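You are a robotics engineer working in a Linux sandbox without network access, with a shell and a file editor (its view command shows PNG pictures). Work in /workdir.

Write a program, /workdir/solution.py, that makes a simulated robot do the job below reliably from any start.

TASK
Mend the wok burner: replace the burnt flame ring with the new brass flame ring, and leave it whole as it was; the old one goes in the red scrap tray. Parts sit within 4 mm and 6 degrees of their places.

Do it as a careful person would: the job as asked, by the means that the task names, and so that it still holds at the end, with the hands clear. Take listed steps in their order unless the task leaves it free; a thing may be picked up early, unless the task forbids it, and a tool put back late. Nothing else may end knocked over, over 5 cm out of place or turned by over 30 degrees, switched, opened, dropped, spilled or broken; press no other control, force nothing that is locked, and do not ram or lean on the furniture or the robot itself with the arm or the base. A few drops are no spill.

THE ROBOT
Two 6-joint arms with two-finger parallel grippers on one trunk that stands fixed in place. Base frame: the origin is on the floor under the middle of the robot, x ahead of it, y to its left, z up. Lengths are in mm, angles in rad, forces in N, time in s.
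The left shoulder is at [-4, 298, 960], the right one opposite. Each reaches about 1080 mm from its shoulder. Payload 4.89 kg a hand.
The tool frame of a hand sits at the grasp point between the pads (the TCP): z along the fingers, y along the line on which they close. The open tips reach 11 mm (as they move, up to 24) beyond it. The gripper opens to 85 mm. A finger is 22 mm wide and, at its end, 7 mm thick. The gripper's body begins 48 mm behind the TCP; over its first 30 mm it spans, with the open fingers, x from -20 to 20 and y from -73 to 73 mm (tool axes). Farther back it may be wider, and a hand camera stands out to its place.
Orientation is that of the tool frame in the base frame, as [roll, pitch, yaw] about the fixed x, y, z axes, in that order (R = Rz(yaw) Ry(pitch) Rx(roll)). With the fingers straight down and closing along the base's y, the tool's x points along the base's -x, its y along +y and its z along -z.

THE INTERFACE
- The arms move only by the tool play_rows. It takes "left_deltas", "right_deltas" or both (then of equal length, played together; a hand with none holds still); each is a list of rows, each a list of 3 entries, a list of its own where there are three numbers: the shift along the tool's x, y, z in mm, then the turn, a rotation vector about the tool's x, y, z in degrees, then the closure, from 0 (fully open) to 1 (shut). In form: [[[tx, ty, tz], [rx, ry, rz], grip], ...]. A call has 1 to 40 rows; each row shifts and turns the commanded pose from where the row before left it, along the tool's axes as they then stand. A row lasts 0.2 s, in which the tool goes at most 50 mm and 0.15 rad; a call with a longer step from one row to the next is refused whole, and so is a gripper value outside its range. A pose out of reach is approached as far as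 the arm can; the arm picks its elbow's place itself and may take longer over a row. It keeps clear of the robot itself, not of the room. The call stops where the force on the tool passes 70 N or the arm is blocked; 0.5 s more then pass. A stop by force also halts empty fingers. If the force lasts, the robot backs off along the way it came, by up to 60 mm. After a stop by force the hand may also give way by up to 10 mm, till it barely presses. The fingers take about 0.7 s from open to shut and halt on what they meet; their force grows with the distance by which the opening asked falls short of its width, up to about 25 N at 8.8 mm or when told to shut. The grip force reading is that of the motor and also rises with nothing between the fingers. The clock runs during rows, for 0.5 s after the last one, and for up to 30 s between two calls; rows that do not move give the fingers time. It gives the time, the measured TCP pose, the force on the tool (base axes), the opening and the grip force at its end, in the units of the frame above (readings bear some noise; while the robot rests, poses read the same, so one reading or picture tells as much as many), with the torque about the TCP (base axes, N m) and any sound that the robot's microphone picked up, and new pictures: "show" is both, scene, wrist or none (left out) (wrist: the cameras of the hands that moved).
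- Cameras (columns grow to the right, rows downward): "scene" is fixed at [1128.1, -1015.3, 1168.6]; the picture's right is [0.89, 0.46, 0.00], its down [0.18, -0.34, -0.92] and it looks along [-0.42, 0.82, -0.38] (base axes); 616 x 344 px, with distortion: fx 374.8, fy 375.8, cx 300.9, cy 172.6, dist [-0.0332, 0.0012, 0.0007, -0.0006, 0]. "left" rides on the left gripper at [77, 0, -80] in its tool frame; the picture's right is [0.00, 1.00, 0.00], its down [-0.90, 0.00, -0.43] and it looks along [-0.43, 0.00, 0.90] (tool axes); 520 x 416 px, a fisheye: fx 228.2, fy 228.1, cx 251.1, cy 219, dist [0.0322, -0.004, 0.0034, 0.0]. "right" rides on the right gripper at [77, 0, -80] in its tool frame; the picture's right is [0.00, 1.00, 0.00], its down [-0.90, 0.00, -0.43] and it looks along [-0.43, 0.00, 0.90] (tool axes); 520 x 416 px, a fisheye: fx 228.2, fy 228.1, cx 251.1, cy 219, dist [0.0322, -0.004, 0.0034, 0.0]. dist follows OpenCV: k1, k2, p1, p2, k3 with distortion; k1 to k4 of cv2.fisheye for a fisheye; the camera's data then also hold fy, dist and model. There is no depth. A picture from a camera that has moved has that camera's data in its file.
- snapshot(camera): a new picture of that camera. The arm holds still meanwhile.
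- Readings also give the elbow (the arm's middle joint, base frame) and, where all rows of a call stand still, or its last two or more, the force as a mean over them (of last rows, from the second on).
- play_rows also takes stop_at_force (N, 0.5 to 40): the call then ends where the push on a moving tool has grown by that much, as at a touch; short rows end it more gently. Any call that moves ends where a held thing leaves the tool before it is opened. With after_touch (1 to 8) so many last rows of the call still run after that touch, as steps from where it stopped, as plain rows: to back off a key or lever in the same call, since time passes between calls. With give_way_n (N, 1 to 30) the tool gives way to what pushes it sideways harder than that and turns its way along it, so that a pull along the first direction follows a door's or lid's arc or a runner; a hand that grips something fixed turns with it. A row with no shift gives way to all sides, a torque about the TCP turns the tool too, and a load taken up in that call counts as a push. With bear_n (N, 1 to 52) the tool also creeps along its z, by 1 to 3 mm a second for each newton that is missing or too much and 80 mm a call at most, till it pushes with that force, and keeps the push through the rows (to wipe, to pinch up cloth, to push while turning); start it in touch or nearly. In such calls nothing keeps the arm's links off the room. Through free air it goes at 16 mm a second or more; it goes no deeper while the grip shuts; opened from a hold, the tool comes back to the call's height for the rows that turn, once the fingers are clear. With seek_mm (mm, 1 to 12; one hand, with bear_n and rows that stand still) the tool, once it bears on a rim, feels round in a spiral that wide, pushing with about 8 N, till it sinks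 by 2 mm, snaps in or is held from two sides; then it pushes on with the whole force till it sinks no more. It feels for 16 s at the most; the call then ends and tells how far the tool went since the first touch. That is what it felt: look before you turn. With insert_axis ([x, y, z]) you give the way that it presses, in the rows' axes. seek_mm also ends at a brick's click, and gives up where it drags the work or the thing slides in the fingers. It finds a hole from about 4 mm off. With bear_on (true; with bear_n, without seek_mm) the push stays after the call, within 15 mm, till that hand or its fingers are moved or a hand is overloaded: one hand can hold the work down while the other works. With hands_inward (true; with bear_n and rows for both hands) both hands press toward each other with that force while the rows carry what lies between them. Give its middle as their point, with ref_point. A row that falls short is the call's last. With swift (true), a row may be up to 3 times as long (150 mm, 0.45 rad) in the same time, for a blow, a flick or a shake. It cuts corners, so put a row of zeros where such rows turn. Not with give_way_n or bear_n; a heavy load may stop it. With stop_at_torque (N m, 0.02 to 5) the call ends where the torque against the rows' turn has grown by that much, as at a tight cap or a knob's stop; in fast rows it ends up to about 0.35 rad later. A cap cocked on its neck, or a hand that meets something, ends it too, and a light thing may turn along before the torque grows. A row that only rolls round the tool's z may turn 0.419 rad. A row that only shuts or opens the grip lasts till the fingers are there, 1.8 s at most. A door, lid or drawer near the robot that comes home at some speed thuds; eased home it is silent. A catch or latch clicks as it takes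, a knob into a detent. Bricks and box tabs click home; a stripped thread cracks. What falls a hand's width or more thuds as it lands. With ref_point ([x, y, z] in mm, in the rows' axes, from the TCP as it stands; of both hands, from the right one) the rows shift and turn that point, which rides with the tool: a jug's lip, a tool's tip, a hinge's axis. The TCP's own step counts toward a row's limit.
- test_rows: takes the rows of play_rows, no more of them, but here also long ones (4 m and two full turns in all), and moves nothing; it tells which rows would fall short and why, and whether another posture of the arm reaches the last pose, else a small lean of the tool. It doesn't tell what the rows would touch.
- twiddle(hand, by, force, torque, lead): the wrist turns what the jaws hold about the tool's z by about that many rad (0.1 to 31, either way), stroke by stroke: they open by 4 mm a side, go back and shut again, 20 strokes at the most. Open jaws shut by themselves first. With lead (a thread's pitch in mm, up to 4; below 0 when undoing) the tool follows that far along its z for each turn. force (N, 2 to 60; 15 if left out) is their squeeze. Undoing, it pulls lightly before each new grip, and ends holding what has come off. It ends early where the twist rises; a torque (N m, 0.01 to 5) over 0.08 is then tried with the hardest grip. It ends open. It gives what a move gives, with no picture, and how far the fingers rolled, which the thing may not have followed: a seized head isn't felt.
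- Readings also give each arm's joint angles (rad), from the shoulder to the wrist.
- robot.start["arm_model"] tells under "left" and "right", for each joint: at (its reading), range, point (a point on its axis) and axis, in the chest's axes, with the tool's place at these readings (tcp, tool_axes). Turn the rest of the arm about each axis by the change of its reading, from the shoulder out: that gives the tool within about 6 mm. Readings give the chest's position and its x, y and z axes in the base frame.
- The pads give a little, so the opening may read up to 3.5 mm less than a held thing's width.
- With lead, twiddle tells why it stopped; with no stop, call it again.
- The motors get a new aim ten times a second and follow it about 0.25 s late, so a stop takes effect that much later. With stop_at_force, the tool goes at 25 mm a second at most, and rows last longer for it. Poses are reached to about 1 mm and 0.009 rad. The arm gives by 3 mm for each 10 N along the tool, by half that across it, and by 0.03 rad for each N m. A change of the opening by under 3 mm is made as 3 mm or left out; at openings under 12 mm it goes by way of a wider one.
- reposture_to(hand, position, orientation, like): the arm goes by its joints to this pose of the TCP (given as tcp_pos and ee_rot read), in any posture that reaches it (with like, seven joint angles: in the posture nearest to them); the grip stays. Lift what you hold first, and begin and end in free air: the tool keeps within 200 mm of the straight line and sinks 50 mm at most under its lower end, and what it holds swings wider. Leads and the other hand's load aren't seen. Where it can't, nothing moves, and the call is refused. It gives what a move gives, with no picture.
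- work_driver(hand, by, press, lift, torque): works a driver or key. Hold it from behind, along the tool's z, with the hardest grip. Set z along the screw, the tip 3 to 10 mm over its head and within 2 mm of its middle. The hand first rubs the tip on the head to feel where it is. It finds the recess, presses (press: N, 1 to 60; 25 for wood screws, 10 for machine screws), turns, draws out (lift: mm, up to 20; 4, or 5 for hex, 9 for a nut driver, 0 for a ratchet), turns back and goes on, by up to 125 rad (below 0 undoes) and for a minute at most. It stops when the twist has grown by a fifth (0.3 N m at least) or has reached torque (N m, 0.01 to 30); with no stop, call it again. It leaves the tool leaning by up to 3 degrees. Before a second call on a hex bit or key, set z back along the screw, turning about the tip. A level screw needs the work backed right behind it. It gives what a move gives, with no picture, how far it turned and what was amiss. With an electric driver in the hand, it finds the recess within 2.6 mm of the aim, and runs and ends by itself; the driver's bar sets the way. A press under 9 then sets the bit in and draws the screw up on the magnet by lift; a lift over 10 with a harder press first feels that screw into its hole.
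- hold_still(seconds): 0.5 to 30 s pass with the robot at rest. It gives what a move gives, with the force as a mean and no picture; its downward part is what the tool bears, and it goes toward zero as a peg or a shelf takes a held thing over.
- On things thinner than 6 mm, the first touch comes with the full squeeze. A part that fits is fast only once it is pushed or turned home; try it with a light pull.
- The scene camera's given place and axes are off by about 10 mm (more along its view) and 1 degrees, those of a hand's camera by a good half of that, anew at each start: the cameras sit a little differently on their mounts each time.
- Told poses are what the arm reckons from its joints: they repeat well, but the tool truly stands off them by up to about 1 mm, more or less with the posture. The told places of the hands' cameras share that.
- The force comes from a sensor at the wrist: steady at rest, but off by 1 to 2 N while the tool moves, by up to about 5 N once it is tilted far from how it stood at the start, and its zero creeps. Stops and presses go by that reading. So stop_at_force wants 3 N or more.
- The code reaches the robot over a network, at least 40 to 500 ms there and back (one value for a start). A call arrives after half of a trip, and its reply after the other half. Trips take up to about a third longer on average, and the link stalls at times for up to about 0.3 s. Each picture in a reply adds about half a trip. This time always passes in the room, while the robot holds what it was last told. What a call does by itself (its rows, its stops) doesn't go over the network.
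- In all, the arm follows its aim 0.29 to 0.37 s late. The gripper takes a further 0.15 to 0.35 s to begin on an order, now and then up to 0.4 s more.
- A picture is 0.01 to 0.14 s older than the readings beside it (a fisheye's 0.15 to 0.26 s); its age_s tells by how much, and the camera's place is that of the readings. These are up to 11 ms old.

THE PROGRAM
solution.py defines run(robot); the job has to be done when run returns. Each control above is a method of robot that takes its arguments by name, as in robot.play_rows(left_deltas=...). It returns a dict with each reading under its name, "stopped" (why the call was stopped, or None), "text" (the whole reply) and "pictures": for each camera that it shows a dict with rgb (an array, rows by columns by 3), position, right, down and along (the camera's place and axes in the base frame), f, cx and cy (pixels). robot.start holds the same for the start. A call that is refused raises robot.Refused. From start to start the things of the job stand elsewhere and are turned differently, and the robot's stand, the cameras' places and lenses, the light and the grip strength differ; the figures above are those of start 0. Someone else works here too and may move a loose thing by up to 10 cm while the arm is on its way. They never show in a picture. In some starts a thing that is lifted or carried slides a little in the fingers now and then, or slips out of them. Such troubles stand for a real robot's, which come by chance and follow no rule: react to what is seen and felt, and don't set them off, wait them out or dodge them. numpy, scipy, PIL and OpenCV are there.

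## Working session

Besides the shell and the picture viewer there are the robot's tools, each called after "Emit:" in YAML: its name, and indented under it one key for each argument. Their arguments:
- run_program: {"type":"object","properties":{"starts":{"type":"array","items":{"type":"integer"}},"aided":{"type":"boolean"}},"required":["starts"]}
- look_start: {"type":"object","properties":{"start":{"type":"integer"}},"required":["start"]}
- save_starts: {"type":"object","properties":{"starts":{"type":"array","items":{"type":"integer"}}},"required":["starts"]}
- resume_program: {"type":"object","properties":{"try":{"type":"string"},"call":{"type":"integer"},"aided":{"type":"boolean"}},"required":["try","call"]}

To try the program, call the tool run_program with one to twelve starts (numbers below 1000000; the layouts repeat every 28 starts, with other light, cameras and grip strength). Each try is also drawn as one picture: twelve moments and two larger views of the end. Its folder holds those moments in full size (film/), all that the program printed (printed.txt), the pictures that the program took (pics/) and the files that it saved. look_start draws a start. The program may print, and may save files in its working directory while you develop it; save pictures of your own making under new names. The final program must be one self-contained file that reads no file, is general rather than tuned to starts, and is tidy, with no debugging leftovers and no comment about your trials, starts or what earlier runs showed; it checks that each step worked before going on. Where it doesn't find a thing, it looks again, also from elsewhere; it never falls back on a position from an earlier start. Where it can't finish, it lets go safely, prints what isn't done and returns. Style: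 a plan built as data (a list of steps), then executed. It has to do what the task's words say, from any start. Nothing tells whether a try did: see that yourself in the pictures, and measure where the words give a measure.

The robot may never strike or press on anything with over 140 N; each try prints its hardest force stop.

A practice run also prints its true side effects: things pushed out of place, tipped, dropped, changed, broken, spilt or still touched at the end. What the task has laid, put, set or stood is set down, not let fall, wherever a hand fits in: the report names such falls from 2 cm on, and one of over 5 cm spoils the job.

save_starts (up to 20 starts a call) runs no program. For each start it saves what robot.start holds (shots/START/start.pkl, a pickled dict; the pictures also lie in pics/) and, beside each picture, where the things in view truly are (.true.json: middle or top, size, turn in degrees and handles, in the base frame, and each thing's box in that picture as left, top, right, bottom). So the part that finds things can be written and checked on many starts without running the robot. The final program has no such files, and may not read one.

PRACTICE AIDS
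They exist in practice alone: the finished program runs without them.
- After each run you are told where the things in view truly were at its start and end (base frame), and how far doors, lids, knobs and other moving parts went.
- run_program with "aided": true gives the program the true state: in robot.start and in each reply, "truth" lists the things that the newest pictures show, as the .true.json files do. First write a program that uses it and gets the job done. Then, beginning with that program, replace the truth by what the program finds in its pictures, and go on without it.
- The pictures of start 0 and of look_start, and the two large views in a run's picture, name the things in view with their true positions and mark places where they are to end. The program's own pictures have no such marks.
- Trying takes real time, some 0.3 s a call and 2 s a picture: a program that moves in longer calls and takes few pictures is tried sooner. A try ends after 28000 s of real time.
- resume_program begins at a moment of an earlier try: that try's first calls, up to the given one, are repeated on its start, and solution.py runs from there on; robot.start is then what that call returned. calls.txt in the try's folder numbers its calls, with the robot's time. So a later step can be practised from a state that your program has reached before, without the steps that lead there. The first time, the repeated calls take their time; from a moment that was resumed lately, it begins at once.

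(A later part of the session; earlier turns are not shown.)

```bash
cd /workdir; cat src/a_head.py src/b_shapes.py
```

```text
"""Mend the wok burner: swap the burnt flame ring for the brass one.

The parts are found by fitting their known shapes to the edges in the hand cameras' pictures.
The job is a list of steps, each of which brings one part to one place and is checked by sight.
Poses are 4x4 matrices; lengths are in mm and angles in rad.
"""
from contextlib import suppress
from copy import copy
from dataclasses import dataclass, replace
from functools import cached_property, lru_cache, partial
from itertools import chain, islice, product

import cv2
import numpy as np
from scipy.spatial import cKDTree
from scipy.spatial.transform import Rotation

TABLE = 740.0
UP = np.array([0.0, 0.0, 1.0])
RANDOM = np.random.default_rng(0)


class Failure(Exception):
    """A step cannot be done."""


class Mishap(Exception):
    """Something went otherwise than planned; the step can be tried again."""


# ---------------------------------------------------------------- poses

def shift(x=0.0, y=0.0, z=0.0):
    pose = np.eye(4)
    pose[:3, 3] = x, y, z
    return pose


def turn(x=0.0, y=0.0, z=0.0):
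    """The pose that turns by this rotation vector."""
    pose = np.eye(4)
    pose[:3, :3] = cv2.Rodrigues(np.array([x, y, z], float))[0]
    return pose


def placed(position, axes):
    pose = np.eye(4)
    pose[:3, :3], pose[:3, 3] = axes, position
    return pose


def inverse(pose):
    return placed(-pose[:3, 3] @ pose[:3, :3], pose[:3, :3].T)


def carry(pose, points):
    return np.asarray(points, float) @ pose[:3, :3].T + pose[:3, 3]


def raised(pose, height):
    return shift(z=height) @ pose


def rotation_vector(pose):
    return Rotation.from_matrix(pose[:3, :3]).as_rotvec()


def bearing(vector):
    return np.arctan2(vector[1], vector[0])


def wrapped(angle):
    return (angle + np.pi) % (2 * np.pi) - np.pi


def unit(vector):
    return vector / (np.linalg.norm(vector) + 1e-12)


def angle_between(a, b):
    return np.arccos(np.clip(a @ b, -1, 1))


def tilt(pose):
    return angle_between(pose[:3, 2], UP)


def is_level(pose):
    """Whether the pose's z axis points about straight up or down."""
    return abs(pose[2, 2]) > 0.99


def circle(count):
    return np.linspace(0, 2 * np.pi, count, endpoint=False)


def fingers_down(heading=0.0, pitch=0.0):
    """Tool axes with the camera behind the heading and the fingers swung toward it by pitch."""
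    return turn(z=heading) @ turn(y=np.pi - pitch)


# ---------------------------------------------------------------- shapes

def rectangle(a0, a1, b0, b1):
    return [(a0, b0), (a1, b0), (a1, b1), (a0, b1)]


def spaced(a, b, step, inset=0.0):
    """Points about a step apart on the line from a to b, keeping off its ends by inset."""
    a, b = np.asarray(a, float), np.asarray(b, float)
    length = np.linalg.norm(b - a)
    inset = min(inset, length / 3)
    count = max(2, int(round((length - 2 * inset) / step)) + 1)
    return a + np.linspace(inset, length - inset, count)[:, None] * (b - a) / length


def outline_distance(outline, a, b):
    """Signed distance of points (a, b) from a polygon, negative inside."""
    nearest, inside = np.inf, False
    for (a0, b0), (a1, b1) in zip(outline, np.roll(outline, -1, 0)):
        da, db = a1 - a0, b1 - b0
        along = np.clip(((a - a0) * da + (b - b0) * db) / (da * da + db * db), 0, 1)
        nearest = np.minimum(nearest, np.hypot(a - a0 - along * da, b - b0 - along * db))
        if db:
            inside = inside ^ (((b0 > b) != (b1 > b)) & (a < a0 + (b - b0) * da / db))
    return np.where(inside, -nearest, nearest)


class Solid:
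    """An outline in the x-z plane, swept round z or, given half a width, spread along y."""

    CELL, PAD = 0.5, 40.0

    def __init__(self, outline, half=None, at=np.eye(4), plain=()):
        """plain lists the outline's corners that show no edge."""
        self.outline, self.half, self.at, self.plain = np.array(outline, float), half, at, plain
        self.raster = None

    def distance(self, points):
        if self.raster is None:
            outline = self.outline.copy()
            if self.half is None:
                outline[outline[:, 0] == 0, 0] = -self.PAD
            self.low, high = outline.min(0) - self.PAD, outline.max(0) + self.PAD
            a, b = (np.arange(*span, self.CELL) for span in zip(self.low, high))
            self.raster = np.float32(outline_distance(outline, a[:, None], b[None, :]))
        x, y, z = np.moveaxis(carry(inverse(self.at), points), -1, 0)
        a = np.hypot(x, y) if self.half is None else x
        i, j = (np.clip((value - low) / self.CELL + 0.5, 0, size - 1).astype(int)
                for value, low, size in zip((a, z), self.low, self.raster.shape))
        flat = self.raster[i, j]
        return flat if self.half is None else np.maximum(flat, abs(y) - self.half)

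    def edges(self):
        """Rows of a point on an edge and the edge's direction there."""
        corners = [corner for k, corner in enumerate(self.outline) if k not in self.plain]
        if self.half is None:
            rows = [(r * np.cos(a), r * np.sin(a), z, -np.sin(a), np.cos(a), 0)
                    for r, z in corners if r for a in circle(int(24 + 0.6 * r))]
            rows = np.reshape(rows, (-1, 6))
        else:
            lines = [((x, -self.half, z), (x, self.half, z)) for x, z in corners]
            lines += [((a[0], y, a[1]), (b[0], y, b[1])) for y in (-self.half, self.half)
                      for a, b in zip(self.outline, np.roll(self.outline, -1, 0))]
            rows = np.vstack([line_edge(a, b) for a, b in lines])
        return np.hstack([carry(self.at, rows[:, :3]), rows[:, 3:] @ self.at[:3, :3].T])

    def skin(self, step):
        """Points all over the surface."""
        rim = np.vstack([spaced(a, b, step)
                         for a, b in zip(self.outline, np.roll(self.outline, -1, 0))])
        if self.half is None:
            points = [(r * np.cos(a), r * np.sin(a), z) for r, z in rim
                      for a in circle(int(6.3 * r / step) + 1)]
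        else:
            low, high = self.outline.min(0), self.outline.max(0)
            face = np.mgrid[low[0]:high[0]:step, low[1]:high[1]:step].reshape(2, -1).T
            face = face[outline_distance(self.outline, *face.T) < -step / 3]
            across = spaced([-self.half], [self.half], step)[:, 0]
            points = [(x, y, z) for y in across for x, z in rim]
            points += [(x, y, z) for y in across[[0, -1]] for x, z in face]
        return carry(self.at, points)


def line_edge(a, b):
    length = np.linalg.norm(np.subtract(b, a))
    points = spaced(a, b, min(length / 6, 4 + length / 40) if length > 8 else 4, inset=2 + length / 20)
    return np.hstack([points, np.tile(np.subtract(b, a) / length, (len(points), 1))])


def rim_edges(half_x, half_y, at):
    """The four edges round a level rectangle."""
    corners = carry(at, [(x, y, 0) for x, y in rectangle(-half_x, half_x, -half_y, half_y)])
    return np.vstack([line_edge(a, b) for a, b in zip(corners, np.roll(corners, -1, 0))])


class Shape:
    """The form of a thing. It looks the same when turned by period about z; 0 means round."""

    def __init__(self, solids, period, hue=None, holes=(), marks=(), edges=None, step=7.0,
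                 lies=(np.eye(4),)):
        """hue is that of its paint, if it has any; marks are edges beside those of its solids.

        lies lists the turns in which it lies steady on the table.
        """
        self.solids, self.holes, self.period, self.hue = solids, holes, period, hue
        self.skin = np.vstack([solid.skin(step) for solid in solids])
        for hole in holes:
            self.skin = self.skin[hole.distance(self.skin) > 0]
        self.low, self.high = self.skin.min(0), self.skin.max(0)
        self.middle = (self.low + self.high) / 2
        self.radius = np.hypot(*self.skin[:, :2].T).max()
        rows = np.vstack([*(edges or [solid.edges() for solid in solids]), *marks])
        rows = rows[self.distance(rows[:, :3]) > -0.6]
        self.edges, self.tangents = rows[:, :3], rows[:, 3:]
        self.rests = list(map(self.lowered, lies))

    def lowered(self, axes):
        """The pose, turned like that, that touches the table with its middle over the origin."""
        pose = axes @ shift(*-self.middle)
        return raised(pose, TABLE - carry(pose, self.skin)[:, 2].min())

    def laid(self, pose):
        """The pose nearest to this one in which it lies steady on the table."""
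        if not self.period and not is_level(pose):
            pose = pose @ turn(z=bearing(pose[2]))
        rest = max(self.rests, key=lambda rest: rest[2, :3] @ pose[2, :3])
        yaw = bearing((pose @ inverse(rest))[:, 0])
        return shift(*carry(pose, self.middle)[:2]) @ turn(z=yaw) @ rest

    def leanings(self):
        """Poses on the table with all kinds of slant, about 14 degrees apart."""
        return [self.lowered(turn(y=slant) @ turn(z=spin)) for slant in np.linspace(0, np.pi, 14)
                for spin in circle(1 + int(26 * np.sin(slant) * bool(self.period)))]

    def distance(self, points):
        """Signed distance of points from the surface, told as far as Solid.PAD."""
        near = np.all((points > self.low - Solid.PAD) & (points < self.high + Solid.PAD), axis=-1)
        result = np.full(near.shape, Solid.PAD)
        if near.any():
            points = points[near]
            whole = np.min([solid.distance(points) for solid in self.solids], axis=0)
            result[near] = np.max([whole, *(-hole.distance(points) for hole in self.holes)], axis=0)
        return np.minimum(result, Solid.PAD)

    def alike(self, pose, other, distance, angle):
        """Whether two poses of this shape differ by less than that distance and angle."""
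        change = inverse(other) @ pose
        yaw = wrapped(bearing(change[:3, 0]) * 2 * np.pi / self.period) if self.period else 0
        return (np.linalg.norm(carry(change, self.middle) - self.middle) < distance
                and angle_between(change[:3, 2], UP) < angle
                and abs(yaw) * self.period / (2 * np.pi) < angle)


SOCKETS = [turn(z=a) @ shift(104, 0, 85) for a in circle(3)]
SLOTS = [shift(0, y, 27) for y in (0, -65, 65)]
RING_SEAT, SHIELD_SEAT, CAP_SEAT = shift(z=60), shift(z=66.2), shift(z=82)
TRAY_FLOOR = 4.0
OVER = turn(x=np.pi)

FRAME = Shape(
    [Solid(rectangle(96.8, 111, 47.2, 62)),
     Solid([(0, 50.7), (56, 50.7), (56, 60), (19.5, 60), (19.5, 67), (0, 67)], plain=(3, 4)),
     Solid(rectangle(-146, -124, 14, 38), 11),
     *(Solid(outline, half, turn(z=a)) for a in circle(3) for outline, half in [
         (rectangle(86, 122, 46, 85), 14),
         (rectangle(50, 90, 42, 50.7), 7),
         ([(113, 0), (127.3, 0), (118, 46), (97.5, 46)], 8.2)])],
    period=2 * np.pi, hue=3.55, marks=[rim_edges(11, 7, socket) for socket in SOCKETS],
    holes=[Solid(rectangle(-11, 11, -22, 10), 7, socket) for socket in SOCKETS])
SUPPORT = Shape(
    [Solid([(-14, 0), (-10, 0), (-9.3, -18.7), (-7.5, -20), (7.5, -20), (9.3, -18.7), (10, 0),
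            (14.6, 0), (16.9, 46.2), (12.7, 50.2), (-55.8, 25.9), (-55.8, 16), (-14, 16.5)], 5.9)],
    period=2 * np.pi, marks=[line_edge((-14.4, -6, 40.6), (-14.4, 6, 40.6))],
    lies=[turn(y=-0.64), turn(y=1.52), turn(x=np.pi / 2), turn(x=-np.pi / 2), turn(y=-2.8)])
RING_BODY = [Solid([(21.3, 0), (52, 0), (52, 6.3), (44, 6.3), (44, 20.3), (42, 22), (23.5, 22),
                    (21.8, 20.3)], plain=(3, 5, 6))]
BURNT_RING = Shape(RING_BODY, period=0, lies=[np.eye(4), OVER])
BRASS_RING = Shape(RING_BODY, period=0, hue=0.87, lies=[np.eye(4), OVER])
SHIELD = Shape(
    [Solid([(45, 0), (78, 0), (78, 30), (73.8, 30), (73.8, 3.4), (45, 3.4)], plain=(4,))], period=0)
CAP = Shape(
    [Solid([(0, -9), (20, -9), (20, 0), (25.8, 0), (25.8, 13), (14, 16), (0, 17)], plain=(2, 5))],
    period=0, lies=[np.eye(4), turn(y=-np.pi / 2), OVER])
BLOCK = Shape([Solid(rectangle(-37.5, 37.5, 0, 27), 95.2)], period=np.pi, hue=0.45,
              marks=[rim_edges(10.7, 6.5, slot) for slot in SLOTS],
              holes=[Solid(rectangle(-10.7, 10.7, -22, 10), 6.5, slot) for slot in SLOTS])
TRAY = Shape(
    [Solid([(-74, 0), (74, 0), (74, 21.5), (70, 21.5), (70, 4), (-70, 4), (-70, 21.5), (-74, 21.5)], 84),
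     *(Solid(rectangle(80, 84, 0, 21.5), 74, turn(z=a)) for a in (np.pi / 2, -np.pi / 2))],
    period=np.pi, hue=0.0, edges=[rim_edges(74, 84, shift(z=z)) for z in (21, 4)])
TABLE_TOP = Shape([Solid(rectangle(-600, 600, -0.1, 0), 350)], period=np.pi, step=50.0,
                  edges=[rim_edges(600, 350, np.eye(4))])
PAGE = shift(-96, 0, 0) @ turn(y=-1.086)
PANELS = [((1, -210), (1, 210)), ((141, -200), (141, 200)), ((298, -210), (298, 210)),
          *(((1, y), (298, y)) for y in (-210, 210)), ((8, 100), (271, 100)), ((8, -51), (141, -51))]
LEAFLET = Shape([Solid([(-96, 0), (96, 0), (43, 264)], 210)], period=2 * np.pi, step=12.0,
                edges=[line_edge(*carry(PAGE, [(*a, 0), (*b, 0)])) for a, b in PANELS]
                + [Solid([(41, 0)], at=PAGE @ shift(70, -127)).edges()])


def fingertip_reach(opening):
    """How far the fingertips reach beyond the TCP."""
    return np.sqrt(57 ** 2 - (opening / 2 - 5.5) ** 2) - 32.6


@lru_cache(maxsize=None)
def hand_skin(opening, step):
    """Points on the gripper, the hand camera and the wrist, in the tool's frame."""
    pad, tip = opening / 2, fingertip_reach(opening)
    finger = [(pad, tip), (pad + 7, tip), (pad + 13, tip - 6), (pad + 13, tip - 45), (pad, tip - 45)]
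    links = [(pad + 2, tip - 42), (pad + 30, tip - 44), (72, -67), (72, -92), (10, -92)]
    solids = [Solid(outline, half, turn(z=side * np.pi / 2)) for side in (-1, 1)
              for outline, half in ((finger, 11), (links, 19))]
    solids += [Solid(rectangle(-20, 20, -100, -48), 40),
               Solid([(0, -240), (45, -240), (40, -100), (0, -100)]),
               Solid(rectangle(63, 100, -113, -80), 25),
               Solid(rectangle(-60, -35, -122, -82), 20)]
    wrist = Solid([(0, -320), (70, -320), (70, -200), (0, -200)])
    return np.vstack([*(solid.skin(step) for solid in solids), wrist.skin(20.0)])


@dataclass(eq=False)
class Thing:
    """Something on the table or in the hand. Its pose is given in its parent's frame, if any."""

    name: str
    shape: Shape
    local: np.ndarray = None
    parent: 'Thing' = None

    @property
    def pose(self):
        return self.local if self.parent is None else self.parent.pose @ self.local

    @property
    def root(self):
        return self if self.parent is None else self.parent.root

    @property
    def middle(self):
        return carry(self.pose, self.shape.middle)

    def put(self, pose, parent):
        self.parent = parent
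        self.local = pose if parent is None else inverse(parent.pose) @ pose

    def rides_on(self, other):
        return self is other or (self.parent is not None and self.parent.rides_on(other))

    def distance(self, points):
        return self.shape.distance(carry(inverse(self.pose), points))

    def normal(self, point):
        steps = 1.5 * np.eye(3)
        return unit(self.distance(point + steps) - self.distance(point - steps))


def distance_to(things, points):
    """Distance of points from the nearest of the things."""
    nearest = np.full(points.shape[:-1], Solid.PAD)
    for thing in things:
        nearest = np.minimum(nearest, thing.distance(points))
    return nearest
```

```bash
cd /workdir; cat src/c_vision.py src/d_arm.py
```

```text
# ---------------------------------------------------------------- sight

MOUNT = placed((77, 0, -80), np.array([[0, 1, 0], [-0.90279, 0, -0.43008], [-0.43008, 0, 0.90279]]).T)


def told_place(data):
    """The pose of a camera as it is told with its picture."""
    axes = Rotation.from_matrix(np.transpose([data['right'], data['down'], data['along']]))
    return placed(data['position'], axes.as_matrix())


class Camera:
    """A hand camera and its pose in the tool's frame: as told, and as far as it has been measured."""

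    def __init__(self, tool, data):
        ahead = (inverse(tool @ MOUNT) @ told_place(data))[2, 3]
        self.told = self.mount = MOUNT @ shift(z=ahead * (abs(ahead) > 1.2))


def blurred(image, sigma):
    return cv2.GaussianBlur(image, (0, 0), sigma)


def sampled(image, pixels):
    pixels = pixels.astype(np.float32)
    return np.float32(cv2.remap(image, pixels[..., 0], pixels[..., 1], cv2.INTER_LINEAR,
                                borderMode=cv2.BORDER_REPLICATE))


class Picture:
    """A picture of a hand camera, with the edges and colours in it."""

    DIRECTIONS, VOTE = 12, 16

    def __init__(self, data, camera, opening):
        self.tool = told_place(data) @ inverse(camera.told)
        self.data, self.camera = data, camera
        self.size = data['rgb'].shape[:2]
        self.depth = self.free_depth(int(np.clip(round(opening), 0, 85)))
        image = blurred(data['rgb'].astype(np.float32), 0.7)
        self.slopes = [np.int16(cv2.Sobel(image, -1, *order).round()) for order in ((1, 0), (0, 1))]
        grain = np.median(np.linalg.norm(self.slopes[0], axis=2)[self.depth > 1000])
        self.faint = np.float32(1.5 * grain + 0.096 * blurred(image.mean(2), 2.5))
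        self.edge_maps = None

    @property
    def pose(self):
        return self.tool @ self.camera.mount

    def from_hand(self):
        """The same picture with its place given in the tool's frame."""
        picture = copy(self)
        picture.tool = np.eye(4)
        return picture

    def without(self, things, printed):
        """The same picture, blind to the things' edges and to all of the printed ones among them."""
        points, tangents = visible_edges(self, things, things)
        lines = self.project(points[:, None] + np.linspace(-5, 5, 9)[:, None] * tangents[:, None])
        directions = bearing((lines[:, -1] - lines[:, 0]).T)
        rows, columns = self.cells(lines[:, :, None] + list(product(range(-2, 3), repeat=2)))
        known = abs(np.cos(self.steepest()[1][rows, columns] - directions[:, None, None])) < 0.3
        blind = np.zeros(self.size, np.uint8)
        for thing in set(printed) & set(things):
            blind[self.cells(self.project(carry(thing.pose, thing.shape.skin)))] = 1
        blind = cv2.morphologyEx(blind, cv2.MORPH_CLOSE, np.ones((21, 21)))
        blind[rows[known], columns[known]] = 1
        picture = copy(self)
        picture.faint, picture.edge_maps = self.faint + np.float32(1e4) * blind, None
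        return picture

    def steepest(self):
        """For each pixel, the steepest slope of colour and its direction."""
        du, dv = np.float32(self.slopes)
        uu, uv, vv = (blurred((a * b).sum(2), 1.0) for a, b in ((du, du), (du, dv), (dv, dv)))
        return np.sqrt(np.hypot(uu - vv, 2 * uv)), np.arctan2(2 * uv, uu - vv) / 2

    @cached_property
    def colour(self):
        """For each pixel, its tint against the picture's usual one; the angle is the hue."""
        levels = np.log(blurred(self.data['rgb'].astype(np.float32), 0.7) + 10)
        levels -= np.median(levels[self.depth > 1000], axis=0)
        return np.complex64(levels @ np.exp(1j * circle(3)) * (self.depth > 1000))

    def pixels(self, local):
        """Where points that are given in the camera's frame show."""
        data = self.data
        off_axis = np.hypot(local[..., 0], local[..., 1]) + 1e-9
        angle = np.arctan2(off_axis, local[..., 2])
        bent = angle * np.polyval([*data['dist'][::-1], 1], angle ** 2)
        return (local[..., :2] * (bent / off_axis)[..., None] * (data['f'], data['fy'])
                + (data['cx'], data['cy']))

    def project(self, points):
        return self.pixels(carry(inverse(self.pose), points))

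    def cells(self, pixels):
        """Row and column indices of pixels, held within the picture."""
        return tuple(np.clip(pixels[..., 1 - k] + 0.5, 0, self.size[k] - 1).astype(np.int16)
                     for k in (0, 1))

    def free_depth(self, opening):
        """How far each pixel sees before the hand is in the way; 0 outside the lens's view."""
        hand = hand_skin(opening, 2.0)
        palm = (abs(hand[:, 1]) < opening / 2 + 1) & (hand[:, 2] > -56) & (hand[:, 2] < -47)
        local = carry(inverse(self.camera.mount), hand[~palm])
        local = local[local[:, 2] > 30]
        depth = np.full(self.size, 1e4, np.float32)
        np.minimum.at(depth, self.cells(self.pixels(local)), np.linalg.norm(local, axis=1))
        depth = cv2.dilate(cv2.erode(depth, np.ones((9, 9))), np.ones((7, 7)))
        rows, columns = np.indices(depth.shape)
        depth[np.hypot(columns - self.data['cx'], rows - self.data['cy']) > 246] = 0
        depth[:5] = depth[-5:] = depth[:, :5] = depth[:, -5:] = 0
        return depth

    def shows(self, points, things=()):
        """Which points are in view, hidden neither by the hand nor by the things."""
        back = self.pose[:3, 3] - points
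        length = np.linalg.norm(back, axis=-1)
        seen = length < self.depth[self.cells(self.project(points))]
        along = np.r_[1.2:12:1.2, 12:125:3.5][:, None]
        for thing in things:
            rays = points[seen, None] + along * (back[seen] / length[seen, None])[:, None]
            seen[seen] = thing.distance(rays).min(1) > -0.3
        return seen

    def strength(self, slope, faint):
        """0 for a slope of brightness that may be mere grain, up to 1 for a clear edge."""
        return np.clip((slope / faint - 1) / 1.5, 0, 1)

    def crossings(self, points, tangents, width):
        """The edges that run alongside the projected edge points, within width pixels.

        Gives for each point how its crosswise place in the picture changes as the point moves,
        and the crosswise offsets and strengths of the edges beside it.
        """
        pixels = self.project(points)
        change = self.project(points[:, None] + 0.1 * np.eye(3)) - pixels[:, None]
        along = np.einsum('nk,nkj->nj', tangents, change)
        along /= np.linalg.norm(along, axis=1, keepdims=True) + 1e-12
        across = along[:, ::-1] * (-1, 1)
        offsets = np.arange(-round(width) - 1, round(width) + 1.5)
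        line = pixels[:, None] + offsets[:, None] * across[:, None]
        du, dv = (sum(sampled(slope, line + k * along[:, None]) for k in (-1.5, 0, 1.5)) / 3
                  for slope in self.slopes)
        slope, astray = (np.linalg.norm(du * way[:, :1, None] + dv * way[:, 1:, None], axis=2)
                         for way in (across, along))
        before, here, after = slope[:, :-2], slope[:, 1:-1], slope[:, 2:]
        peak = (here >= before) & (here > after) & (here > 1.8 * astray[:, 1:-1])
        fine = 0.5 * (before - after) / np.minimum(before - 2 * here + after, -1e-6)
        strength = peak * self.strength(here, sampled(self.faint, line[:, 1:-1]))
        best = np.argsort(-strength * np.log1p(here / 8), axis=1)[:, :int(2 + width / 3)]
        return (10 * np.einsum('nkj,nj->nk', change, across),
                np.take_along_axis(offsets[1:-1] + fine * peak, best, 1),
                np.take_along_axis(strength, best, 1))

    def bears_out(self, points, tangents):
        """For each edge point, from 0 to 1, how well the picture shows an edge just there."""
        if not len(points):
            return np.zeros(0)
        _, offsets, strengths = self.crossings(points, tangents, 3)
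        return (strengths * np.exp(-0.5 * offsets ** 2)).max(1)

    def edge_evidence(self, cells, directions):
        """How much more than their surroundings these pixels look like edges of these directions."""
        if self.edge_maps is None:
            slope, normal = self.steepest()
            ridge = slope > blurred(slope, 2.0) * 1.1
            strength = ridge * self.strength(slope, self.faint) * (self.depth > 1000)
            maps = [strength * (abs(np.cos(normal - a / 2)) < 0.3) for a in circle(self.DIRECTIONS)]
            maps = [blurred(cv2.dilate(m.astype(np.float32), np.ones((4, 4))), 1.5) for m in maps]
            self.edge_maps = np.int8(self.VOTE * (maps - blurred(np.mean(maps, axis=0), 6.0)))
        angle = np.arctan2(directions[..., 1], directions[..., 0])
        return self.edge_maps[(np.round(angle * self.DIRECTIONS / np.pi).astype(int)
                               % self.DIRECTIONS, *cells)]

    def paint_evidence(self, cells, hue):
        """How much these pixels look like paint of this hue."""
        colour = self.colour[cells]
        likeness = np.exp(-(wrapped(np.angle(colour) - hue) / 0.35) ** 2)
        return np.int8(self.VOTE * np.clip(abs(colour) / 0.3, 0, 1) * likeness)


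def visible_edges(picture, things, scene):
    """The things' edge points that the picture shows, and the edges' directions there."""
    points = np.vstack([carry(thing.pose, thing.shape.edges) for thing in things])
    tangents = np.vstack([thing.shape.tangents @ thing.pose[:3, :3].T for thing in things])
    seen = picture.shows(points, scene)
    return points[seen], tangents[seen]


def agreement(pictures, things, scene):
    """The share of the things' visible edges that the pictures bear out."""
    found = [picture.bears_out(*visible_edges(picture, things, scene)) for picture in pictures]
    return sum(map(np.sum, found)) / (sum(map(len, found)) + 5)


def twist_rows(rates, points, about):
    """How the points' crosswise offsets change with a shift and a turn in the frame about."""
    return np.hstack([rates @ about[:3, :3], np.cross(points - about[:3, 3], rates) @ about[:3, :3]])


def best_twist(rows, offsets, strengths, sofar, guesses, blurs):
    """The twist that best brings edge points onto the edges found beside them.

    Twists are in units of their expected spread. Each guess is improved while the blur shrinks.
    """
    for blur in blurs:
        miss = offsets - (guesses @ rows.T)[..., None]
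        likeness = strengths * np.exp(-0.5 * (miss / blur) ** 2)
        total = likeness.sum(2) + 0.15
        weights = likeness.sum(2) / total / (blur + 0.5) ** 2
        pull = (likeness * miss).sum(2) / total / (blur + 0.5) ** 2
        merit = np.log(likeness.max(2) + 0.15).sum(1) / 3 - ((guesses + sofar) ** 2).sum(1) / 2
        stiffness = (weights[:, None] * rows.T) @ rows + np.eye(len(sofar))
        guesses = guesses + np.linalg.solve(stiffness, (pull @ rows - guesses - sofar)[..., None])[..., 0]
    return guesses[merit.argmax()]


def fit(pictures, scene, free, camera=None):
    """Moves things till their edges lie on those in the pictures.

    free lists (thing, frame, spread): how far the thing may shift along and turn about the axes
    of that frame. A camera that is given has its mount fitted as well.
    """
    spread = np.concatenate([spread for _, _, spread in free] + [[5] * 3 + [0.012] * 3] * bool(camera))
    origins = [thing.pose for thing, _, _ in free]
    mount = camera.mount if camera else None
    twist = np.zeros(len(spread))
    for reach, count in ((2.5, 48), (0.5, 12), (0, 1)):
        found = []
        for picture, (k, (thing, about, _)) in product(pictures, enumerate(free)):
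            points, tangents = visible_edges(picture, [thing], scene)
            if not len(points):
                continue
            rates = picture.crossings(points, tangents, 1)[0]
            rows = np.zeros((len(points), len(spread)))
            rows[:, 6 * k:6 * k + 6] = twist_rows(rates, points, about)
            if camera:
                rows[:, -6:] = -twist_rows(rates, points, picture.pose)
            found.append((picture, points, tangents, rows * spread))
        if not found:
            return
        rows = np.vstack([item[3] for item in found])
        width = np.clip(reach * np.percentile(np.linalg.norm(rows, axis=1), 80), 3, 30)
        offsets, strengths = (np.vstack(part) for part in zip(*(
            picture.crossings(points, tangents, width)[1:] for picture, points, tangents, _ in found)))
        guesses = np.random.default_rng(0).normal(size=(count, len(spread))) * reach / 2.5
        guesses[0] = 0
        some = slice(None, None, 1 + len(rows) * count // 40000)
        blurs = np.geomspace(max(width / 6, 1.0), 0.7 + reach / 4, 10)
        twist += best_twist(rows[some], offsets[some], strengths[some], twist, guesses, blurs)
        moves = [shift(*move[:3]) @ turn(*move[3:]) for move in (twist * spread).reshape(-1, 6)]
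        for (thing, about, _), origin, move in zip(free, origins, moves):
            thing.put(about @ move @ inverse(about) @ origin, thing.parent)
        if camera:
            camera.mount = mount @ moves[-1]


class Evidence:
    """What several pictures tell of edges and paint at the points of a grid over the table.

    The grid has layers, one above the other. Things are sought at so many levels of them.
    """

    LAYER = 6.0

    def __init__(self, pictures, centre, half, cell, levels=1):
        self.pictures, self.cell, self.levels = pictures, cell, levels
        self.cells, self.changes, self.stacks = {}, {}, {}
        x, y = (middle + np.arange(-half, half + 1, cell) for middle in centre[:2])
        self.grid = np.stack(np.meshgrid(x, y, [0], indexing='ij'), -1)[:, :, 0]

    def pixels(self, picture, layer):
        return picture.project(self.grid + (TABLE + layer * self.LAYER) * UP)

    def plane(self, picture, layer, sought):
        """One picture's evidence in a layer, for an edge's direction (a tuple) or for a hue."""
        if (picture, layer) not in self.cells:
            self.cells[picture, layer] = picture.cells(self.pixels(picture, layer))
        cells, storey = self.cells[picture, layer], layer // 12 * 12 + 4
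        if not isinstance(sought, tuple):
            return picture.paint_evidence(cells, sought)
        if (picture, storey) not in self.changes:
            here, above = (self.pixels(picture, storey + k) for k in (0, self.cell / self.LAYER))
            self.changes[picture, storey] = np.float32([*np.gradient(here, axis=(0, 1)), above - here])
        return picture.edge_evidence(cells, np.tensordot(np.float32(sought), self.changes[picture, storey], 1))

    def stack(self, first, sought):
        """The evidence of all pictures at each level, from the first layer up."""
        base = first - first % self.levels
        if (base, sought) not in self.stacks:
            self.stacks[base, sought] = np.int16([
                np.sum([self.plane(picture, layer, sought) for picture in self.pictures], axis=0)
                for layer in range(base, base + 2 * self.levels - 1)])
        return self.stacks[base, sought][first - base:first - base + self.levels]

    def votes(self, points, sought):
        """For each shift over the grid, the mean evidence for what is sought at these points."""
        size = len(self.grid)
        total = np.zeros((self.levels, size, size), np.int16)
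        cells = np.round((points - TABLE * UP) / (self.cell, self.cell, self.LAYER)).astype(int)
        for (i, j, first), kind in zip(cells.tolist(), sought):
            if max(abs(i), abs(j)) < size:
                total[:, max(-i, 0):size - i, max(-j, 0):size - j] += (
                    self.stack(first, kind)[:, max(i, 0):size + i, max(j, 0):size + j])
        return total / np.float32(len(points))

    def candidates(self, thing, scene, poses, count, possible):
        """The likeliest poses of a thing: the given ones, turned about z and moved over the grid."""
        group, shape, ranked = [other for other in scene if other.rides_on(thing)], thing.shape, []
        yaws = circle(int(np.pi * np.linalg.norm(shape.high - shape.middle) / self.cell * 0.8))
        for pose in poses:
            thing.put(pose, None)
            points, tangents, paint = from_above(group, 120 if self.levels == 1 else 45)
            for yaw in yaws[(abs(wrapped(yaws)) <= shape.period / 2) | (not is_level(pose))]:
                spin = turn(z=yaw)
                score = self.votes(carry(spin, points), rounded_directions(carry(spin, tangents)))
                if shape.hue is not None:
                    score += self.votes(carry(spin, paint), [shape.hue] * len(paint)) / 2
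                best = score.max(0)
                peaks = np.argwhere(best >= cv2.dilate(best, np.ones((9, 9))))
                for i, j in peaks[np.argsort(-best[tuple(peaks.T)])[:3 * count // self.levels + 2]]:
                    offset = self.grid[i, j] + score[:, i, j].argmax() * self.LAYER * UP
                    ranked.append((best[i, j], shift(*offset) @ spin @ pose))
        chosen = []
        for _, pose in sorted(ranked, key=lambda item: -item[0])[:2500]:
            known = any(shape.alike(pose, other, 0.3 * shape.radius, 0.45) for other in chosen)
            if not known and possible(pose):
                chosen.append(pose)
                if len(chosen) == count:
                    break
        return chosen


def rounded_directions(tangents):
    """The tangents as tuples, each rounded to one of a few directions."""
    x, y, z = (tangents * np.where(tangents[:, 1:2] > 0, 1, -1)).T
    yaw, rise = np.round(np.arctan2(y, x) / 0.26) * 0.26, np.round(np.arcsin(z) / 0.35) * 0.35
    return zip(np.cos(yaw) * np.cos(rise), np.sin(yaw) * np.cos(rise), np.sin(rise))


def from_above(group, count):
    """Some points on edges, their directions, and some painted points, all open to the sky."""
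    def open_ones(points):
        free = np.flatnonzero(distance_to(group, points[:, None] + np.r_[1.5:90:3][:, None] * UP).min(1) > 0.2)
        return free[np.linspace(0, len(free) - 1, min(len(free), count)).astype(int)]

    points = np.vstack([carry(thing.pose, thing.shape.edges) for thing in group])
    tangents = np.vstack([thing.shape.tangents @ thing.pose[:3, :3].T for thing in group])
    flat = abs(tangents[:, 2]) < 0.93
    points, tangents = points[flat], tangents[flat]
    paint = carry(group[0].pose, group[0].shape.skin)
    keep = open_ones(points)
    return points[keep], tangents[keep], paint[open_ones(paint)[::3]]

# ---------------------------------------------------------------- the arm

class Arm:
    """One arm: what it can reach, and its moves in terms of poses of the tool."""

    FULL_OPENING = 85.0

    def __init__(self, robot, side):
        self.robot, self.side, self.reading = robot, side, robot.start
        self.outward = 1 if side == 'left' else -1
        self.base = np.add(robot.start['chest position'], robot.start['arm_model'][side]['point'][0])
        self.aim = self.measured
        self.asked_opening = min(self.opening, self.FULL_OPENING)
        self.camera = Camera(self.aim, robot.start['pictures'][side])
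        self.skews = []

    @property
    def measured(self):
        axes = Rotation.from_euler('xyz', self.reading[self.side + '_ee_rot']).as_matrix()
        return placed(self.reading[self.side + '_tcp_pos'], axes)

    @property
    def position(self):
        """The TCP as read, less the reading's steady offset from the cameras' told places."""
        return self.measured[:3, 3] - np.median(self.skews, axis=0)

    @property
    def force(self):
        return np.array(self.reading[self.side + '_contact_force'])

    @property
    def opening(self):
        return self.reading[self.side + '_width']

    def posture(self, pose):
        """The first joint's angle, the span from shoulder to wrist and the last joint's angle."""
        wrist = pose[:3, 3] - 242 * pose[:3, 2] - self.base
        pan = bearing(wrist) + self.outward * np.arcsin(134 / max(np.hypot(*wrist[:2]), 134))
        ahead = np.array([np.cos(pan), np.sin(pan), 0])
        link = np.cross(pose[:3, 2], np.cross(UP, ahead))
        link /= np.linalg.norm(link)
        span = np.hypot((wrist - 100 * link) @ ahead, (wrist - 100 * link)[2])
        return pan, span, np.arctan2(link @ pose[:3, 1], -link @ pose[:3, 0])

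    def reaches(self, pose, spare=0.0):
        """Whether the arm gets there with that much to spare. A low, upright hand may come nearer."""
        _, span, roll = self.posture(pose)
        off_body = min(np.linalg.norm((pose[:3, 3] - self.base)[:2]), pose[0, 3])
        nearer = 90 * (pose[2, 3] < TABLE + 130 and tilt(pose) > 2.6)
        return (260 - nearer + spare < span < 808 - spare and abs(roll) < 2.95 - spare / 100
                and off_body > 320 - nearer + spare)

    def swing(self, pose):
        """The heading, unwound as the last joint has it, and the lean off straight down."""
        pan, _, roll = self.posture(pose)
        slant = pose @ inverse(fingers_down())
        _, _, z, w = Rotation.from_matrix(slant[:3, :3]).as_quat()
        heading = pan - roll + wrapped(2 * np.arctan2(z, w) - pan + roll)
        return np.r_[heading, rotation_vector(turn(z=-heading) @ slant)]

    def drawn_in(self, pose):
        """The pose, moved toward the shoulder if the arm is too short for it."""
        inward = (self.base - pose[:3, 3]) * (1, 1, 0)
        for _ in range(2):
            excess = max(self.posture(pose)[1] - 810, 0)
            pose = shift(*inward * excess / np.linalg.norm(inward)) @ pose
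        return pose

    def path(self, start, goal, step):
        """Poses from start to goal, one for each row, that keep the joints off their stops."""
        a, b = self.swing(start), self.swing(goal)
        way = goal[:3, 3] - start[:3, 3]
        count = int(max(np.linalg.norm(way) / step, np.linalg.norm(b - a) / 0.13)) + 1
        poses = [start]
        for share in np.linspace(0, 1, count + 1)[1:]:
            heading, *lean = a + share * (b - a)
            pose = shift(*start[:3, 3] + share * way) @ turn(z=heading) @ turn(*lean) @ fingers_down()
            pose = self.drawn_in(pose)
            stride = (pose - poses[-1])[:3, 3]
            poses += [shift(*-stride / 2) @ pose, pose] if np.linalg.norm(stride) > 49 else [pose]
        return poses[1:]

    def play(self, poses, **options):
        """Goes through the poses, a row for each, and tells whether it got through unstopped."""
        closure = 1 - self.asked_opening / self.FULL_OPENING
        for first in range(0, len(poses), 40):
            chunk = poses[first:first + 40]
            steps = [inverse(a) @ b for a, b in zip([self.aim, *chunk], chunk)]
            rows = [[step[:3, 3].tolist(), np.degrees(rotation_vector(step)).tolist(), closure]
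                    for step in steps]
            self.reading = self.robot.play_rows(**{self.side + '_deltas': rows}, **options)
            if self.reading['stopped'] or 'out of reach' in self.reading['text']:
                self.aim = self.measured
                return False
            self.aim = chunk[-1]
        return True

    def move(self, *goals, step=40.0):
        """Goes through the goals and comes to rest."""
        poses = [self.aim]
        for goal in goals:
            poses += self.path(poses[-1], goal, step)
        return self.play(poses[1:] + poses[-1:] * 2)

    def feel(self, way, force, step):
        """Shifts the tool by way until it touches, and tells how much of the way is left."""
        start, length = self.aim, np.linalg.norm(way)
        if self.play(self.path(start, shift(*way) @ start, step), stop_at_force=force):
            return 0.0
        gone = (self.aim - start)[:3, 3] @ way / length
        self.aim = shift(*way * gone / length) @ start
        return length - gone

    def set_opening(self, opening):
        self.asked_opening = opening
        self.play([self.aim])

    def rest(self):
        self.play([self.aim] * 2)

    def look(self):
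        data = self.robot.snapshot(camera=self.side)['pictures'][self.side]
        picture = Picture(data, self.camera, self.opening)
        self.aim = picture.tool
        self.skews.append((self.measured - picture.tool)[:3, 3])
        return picture
```

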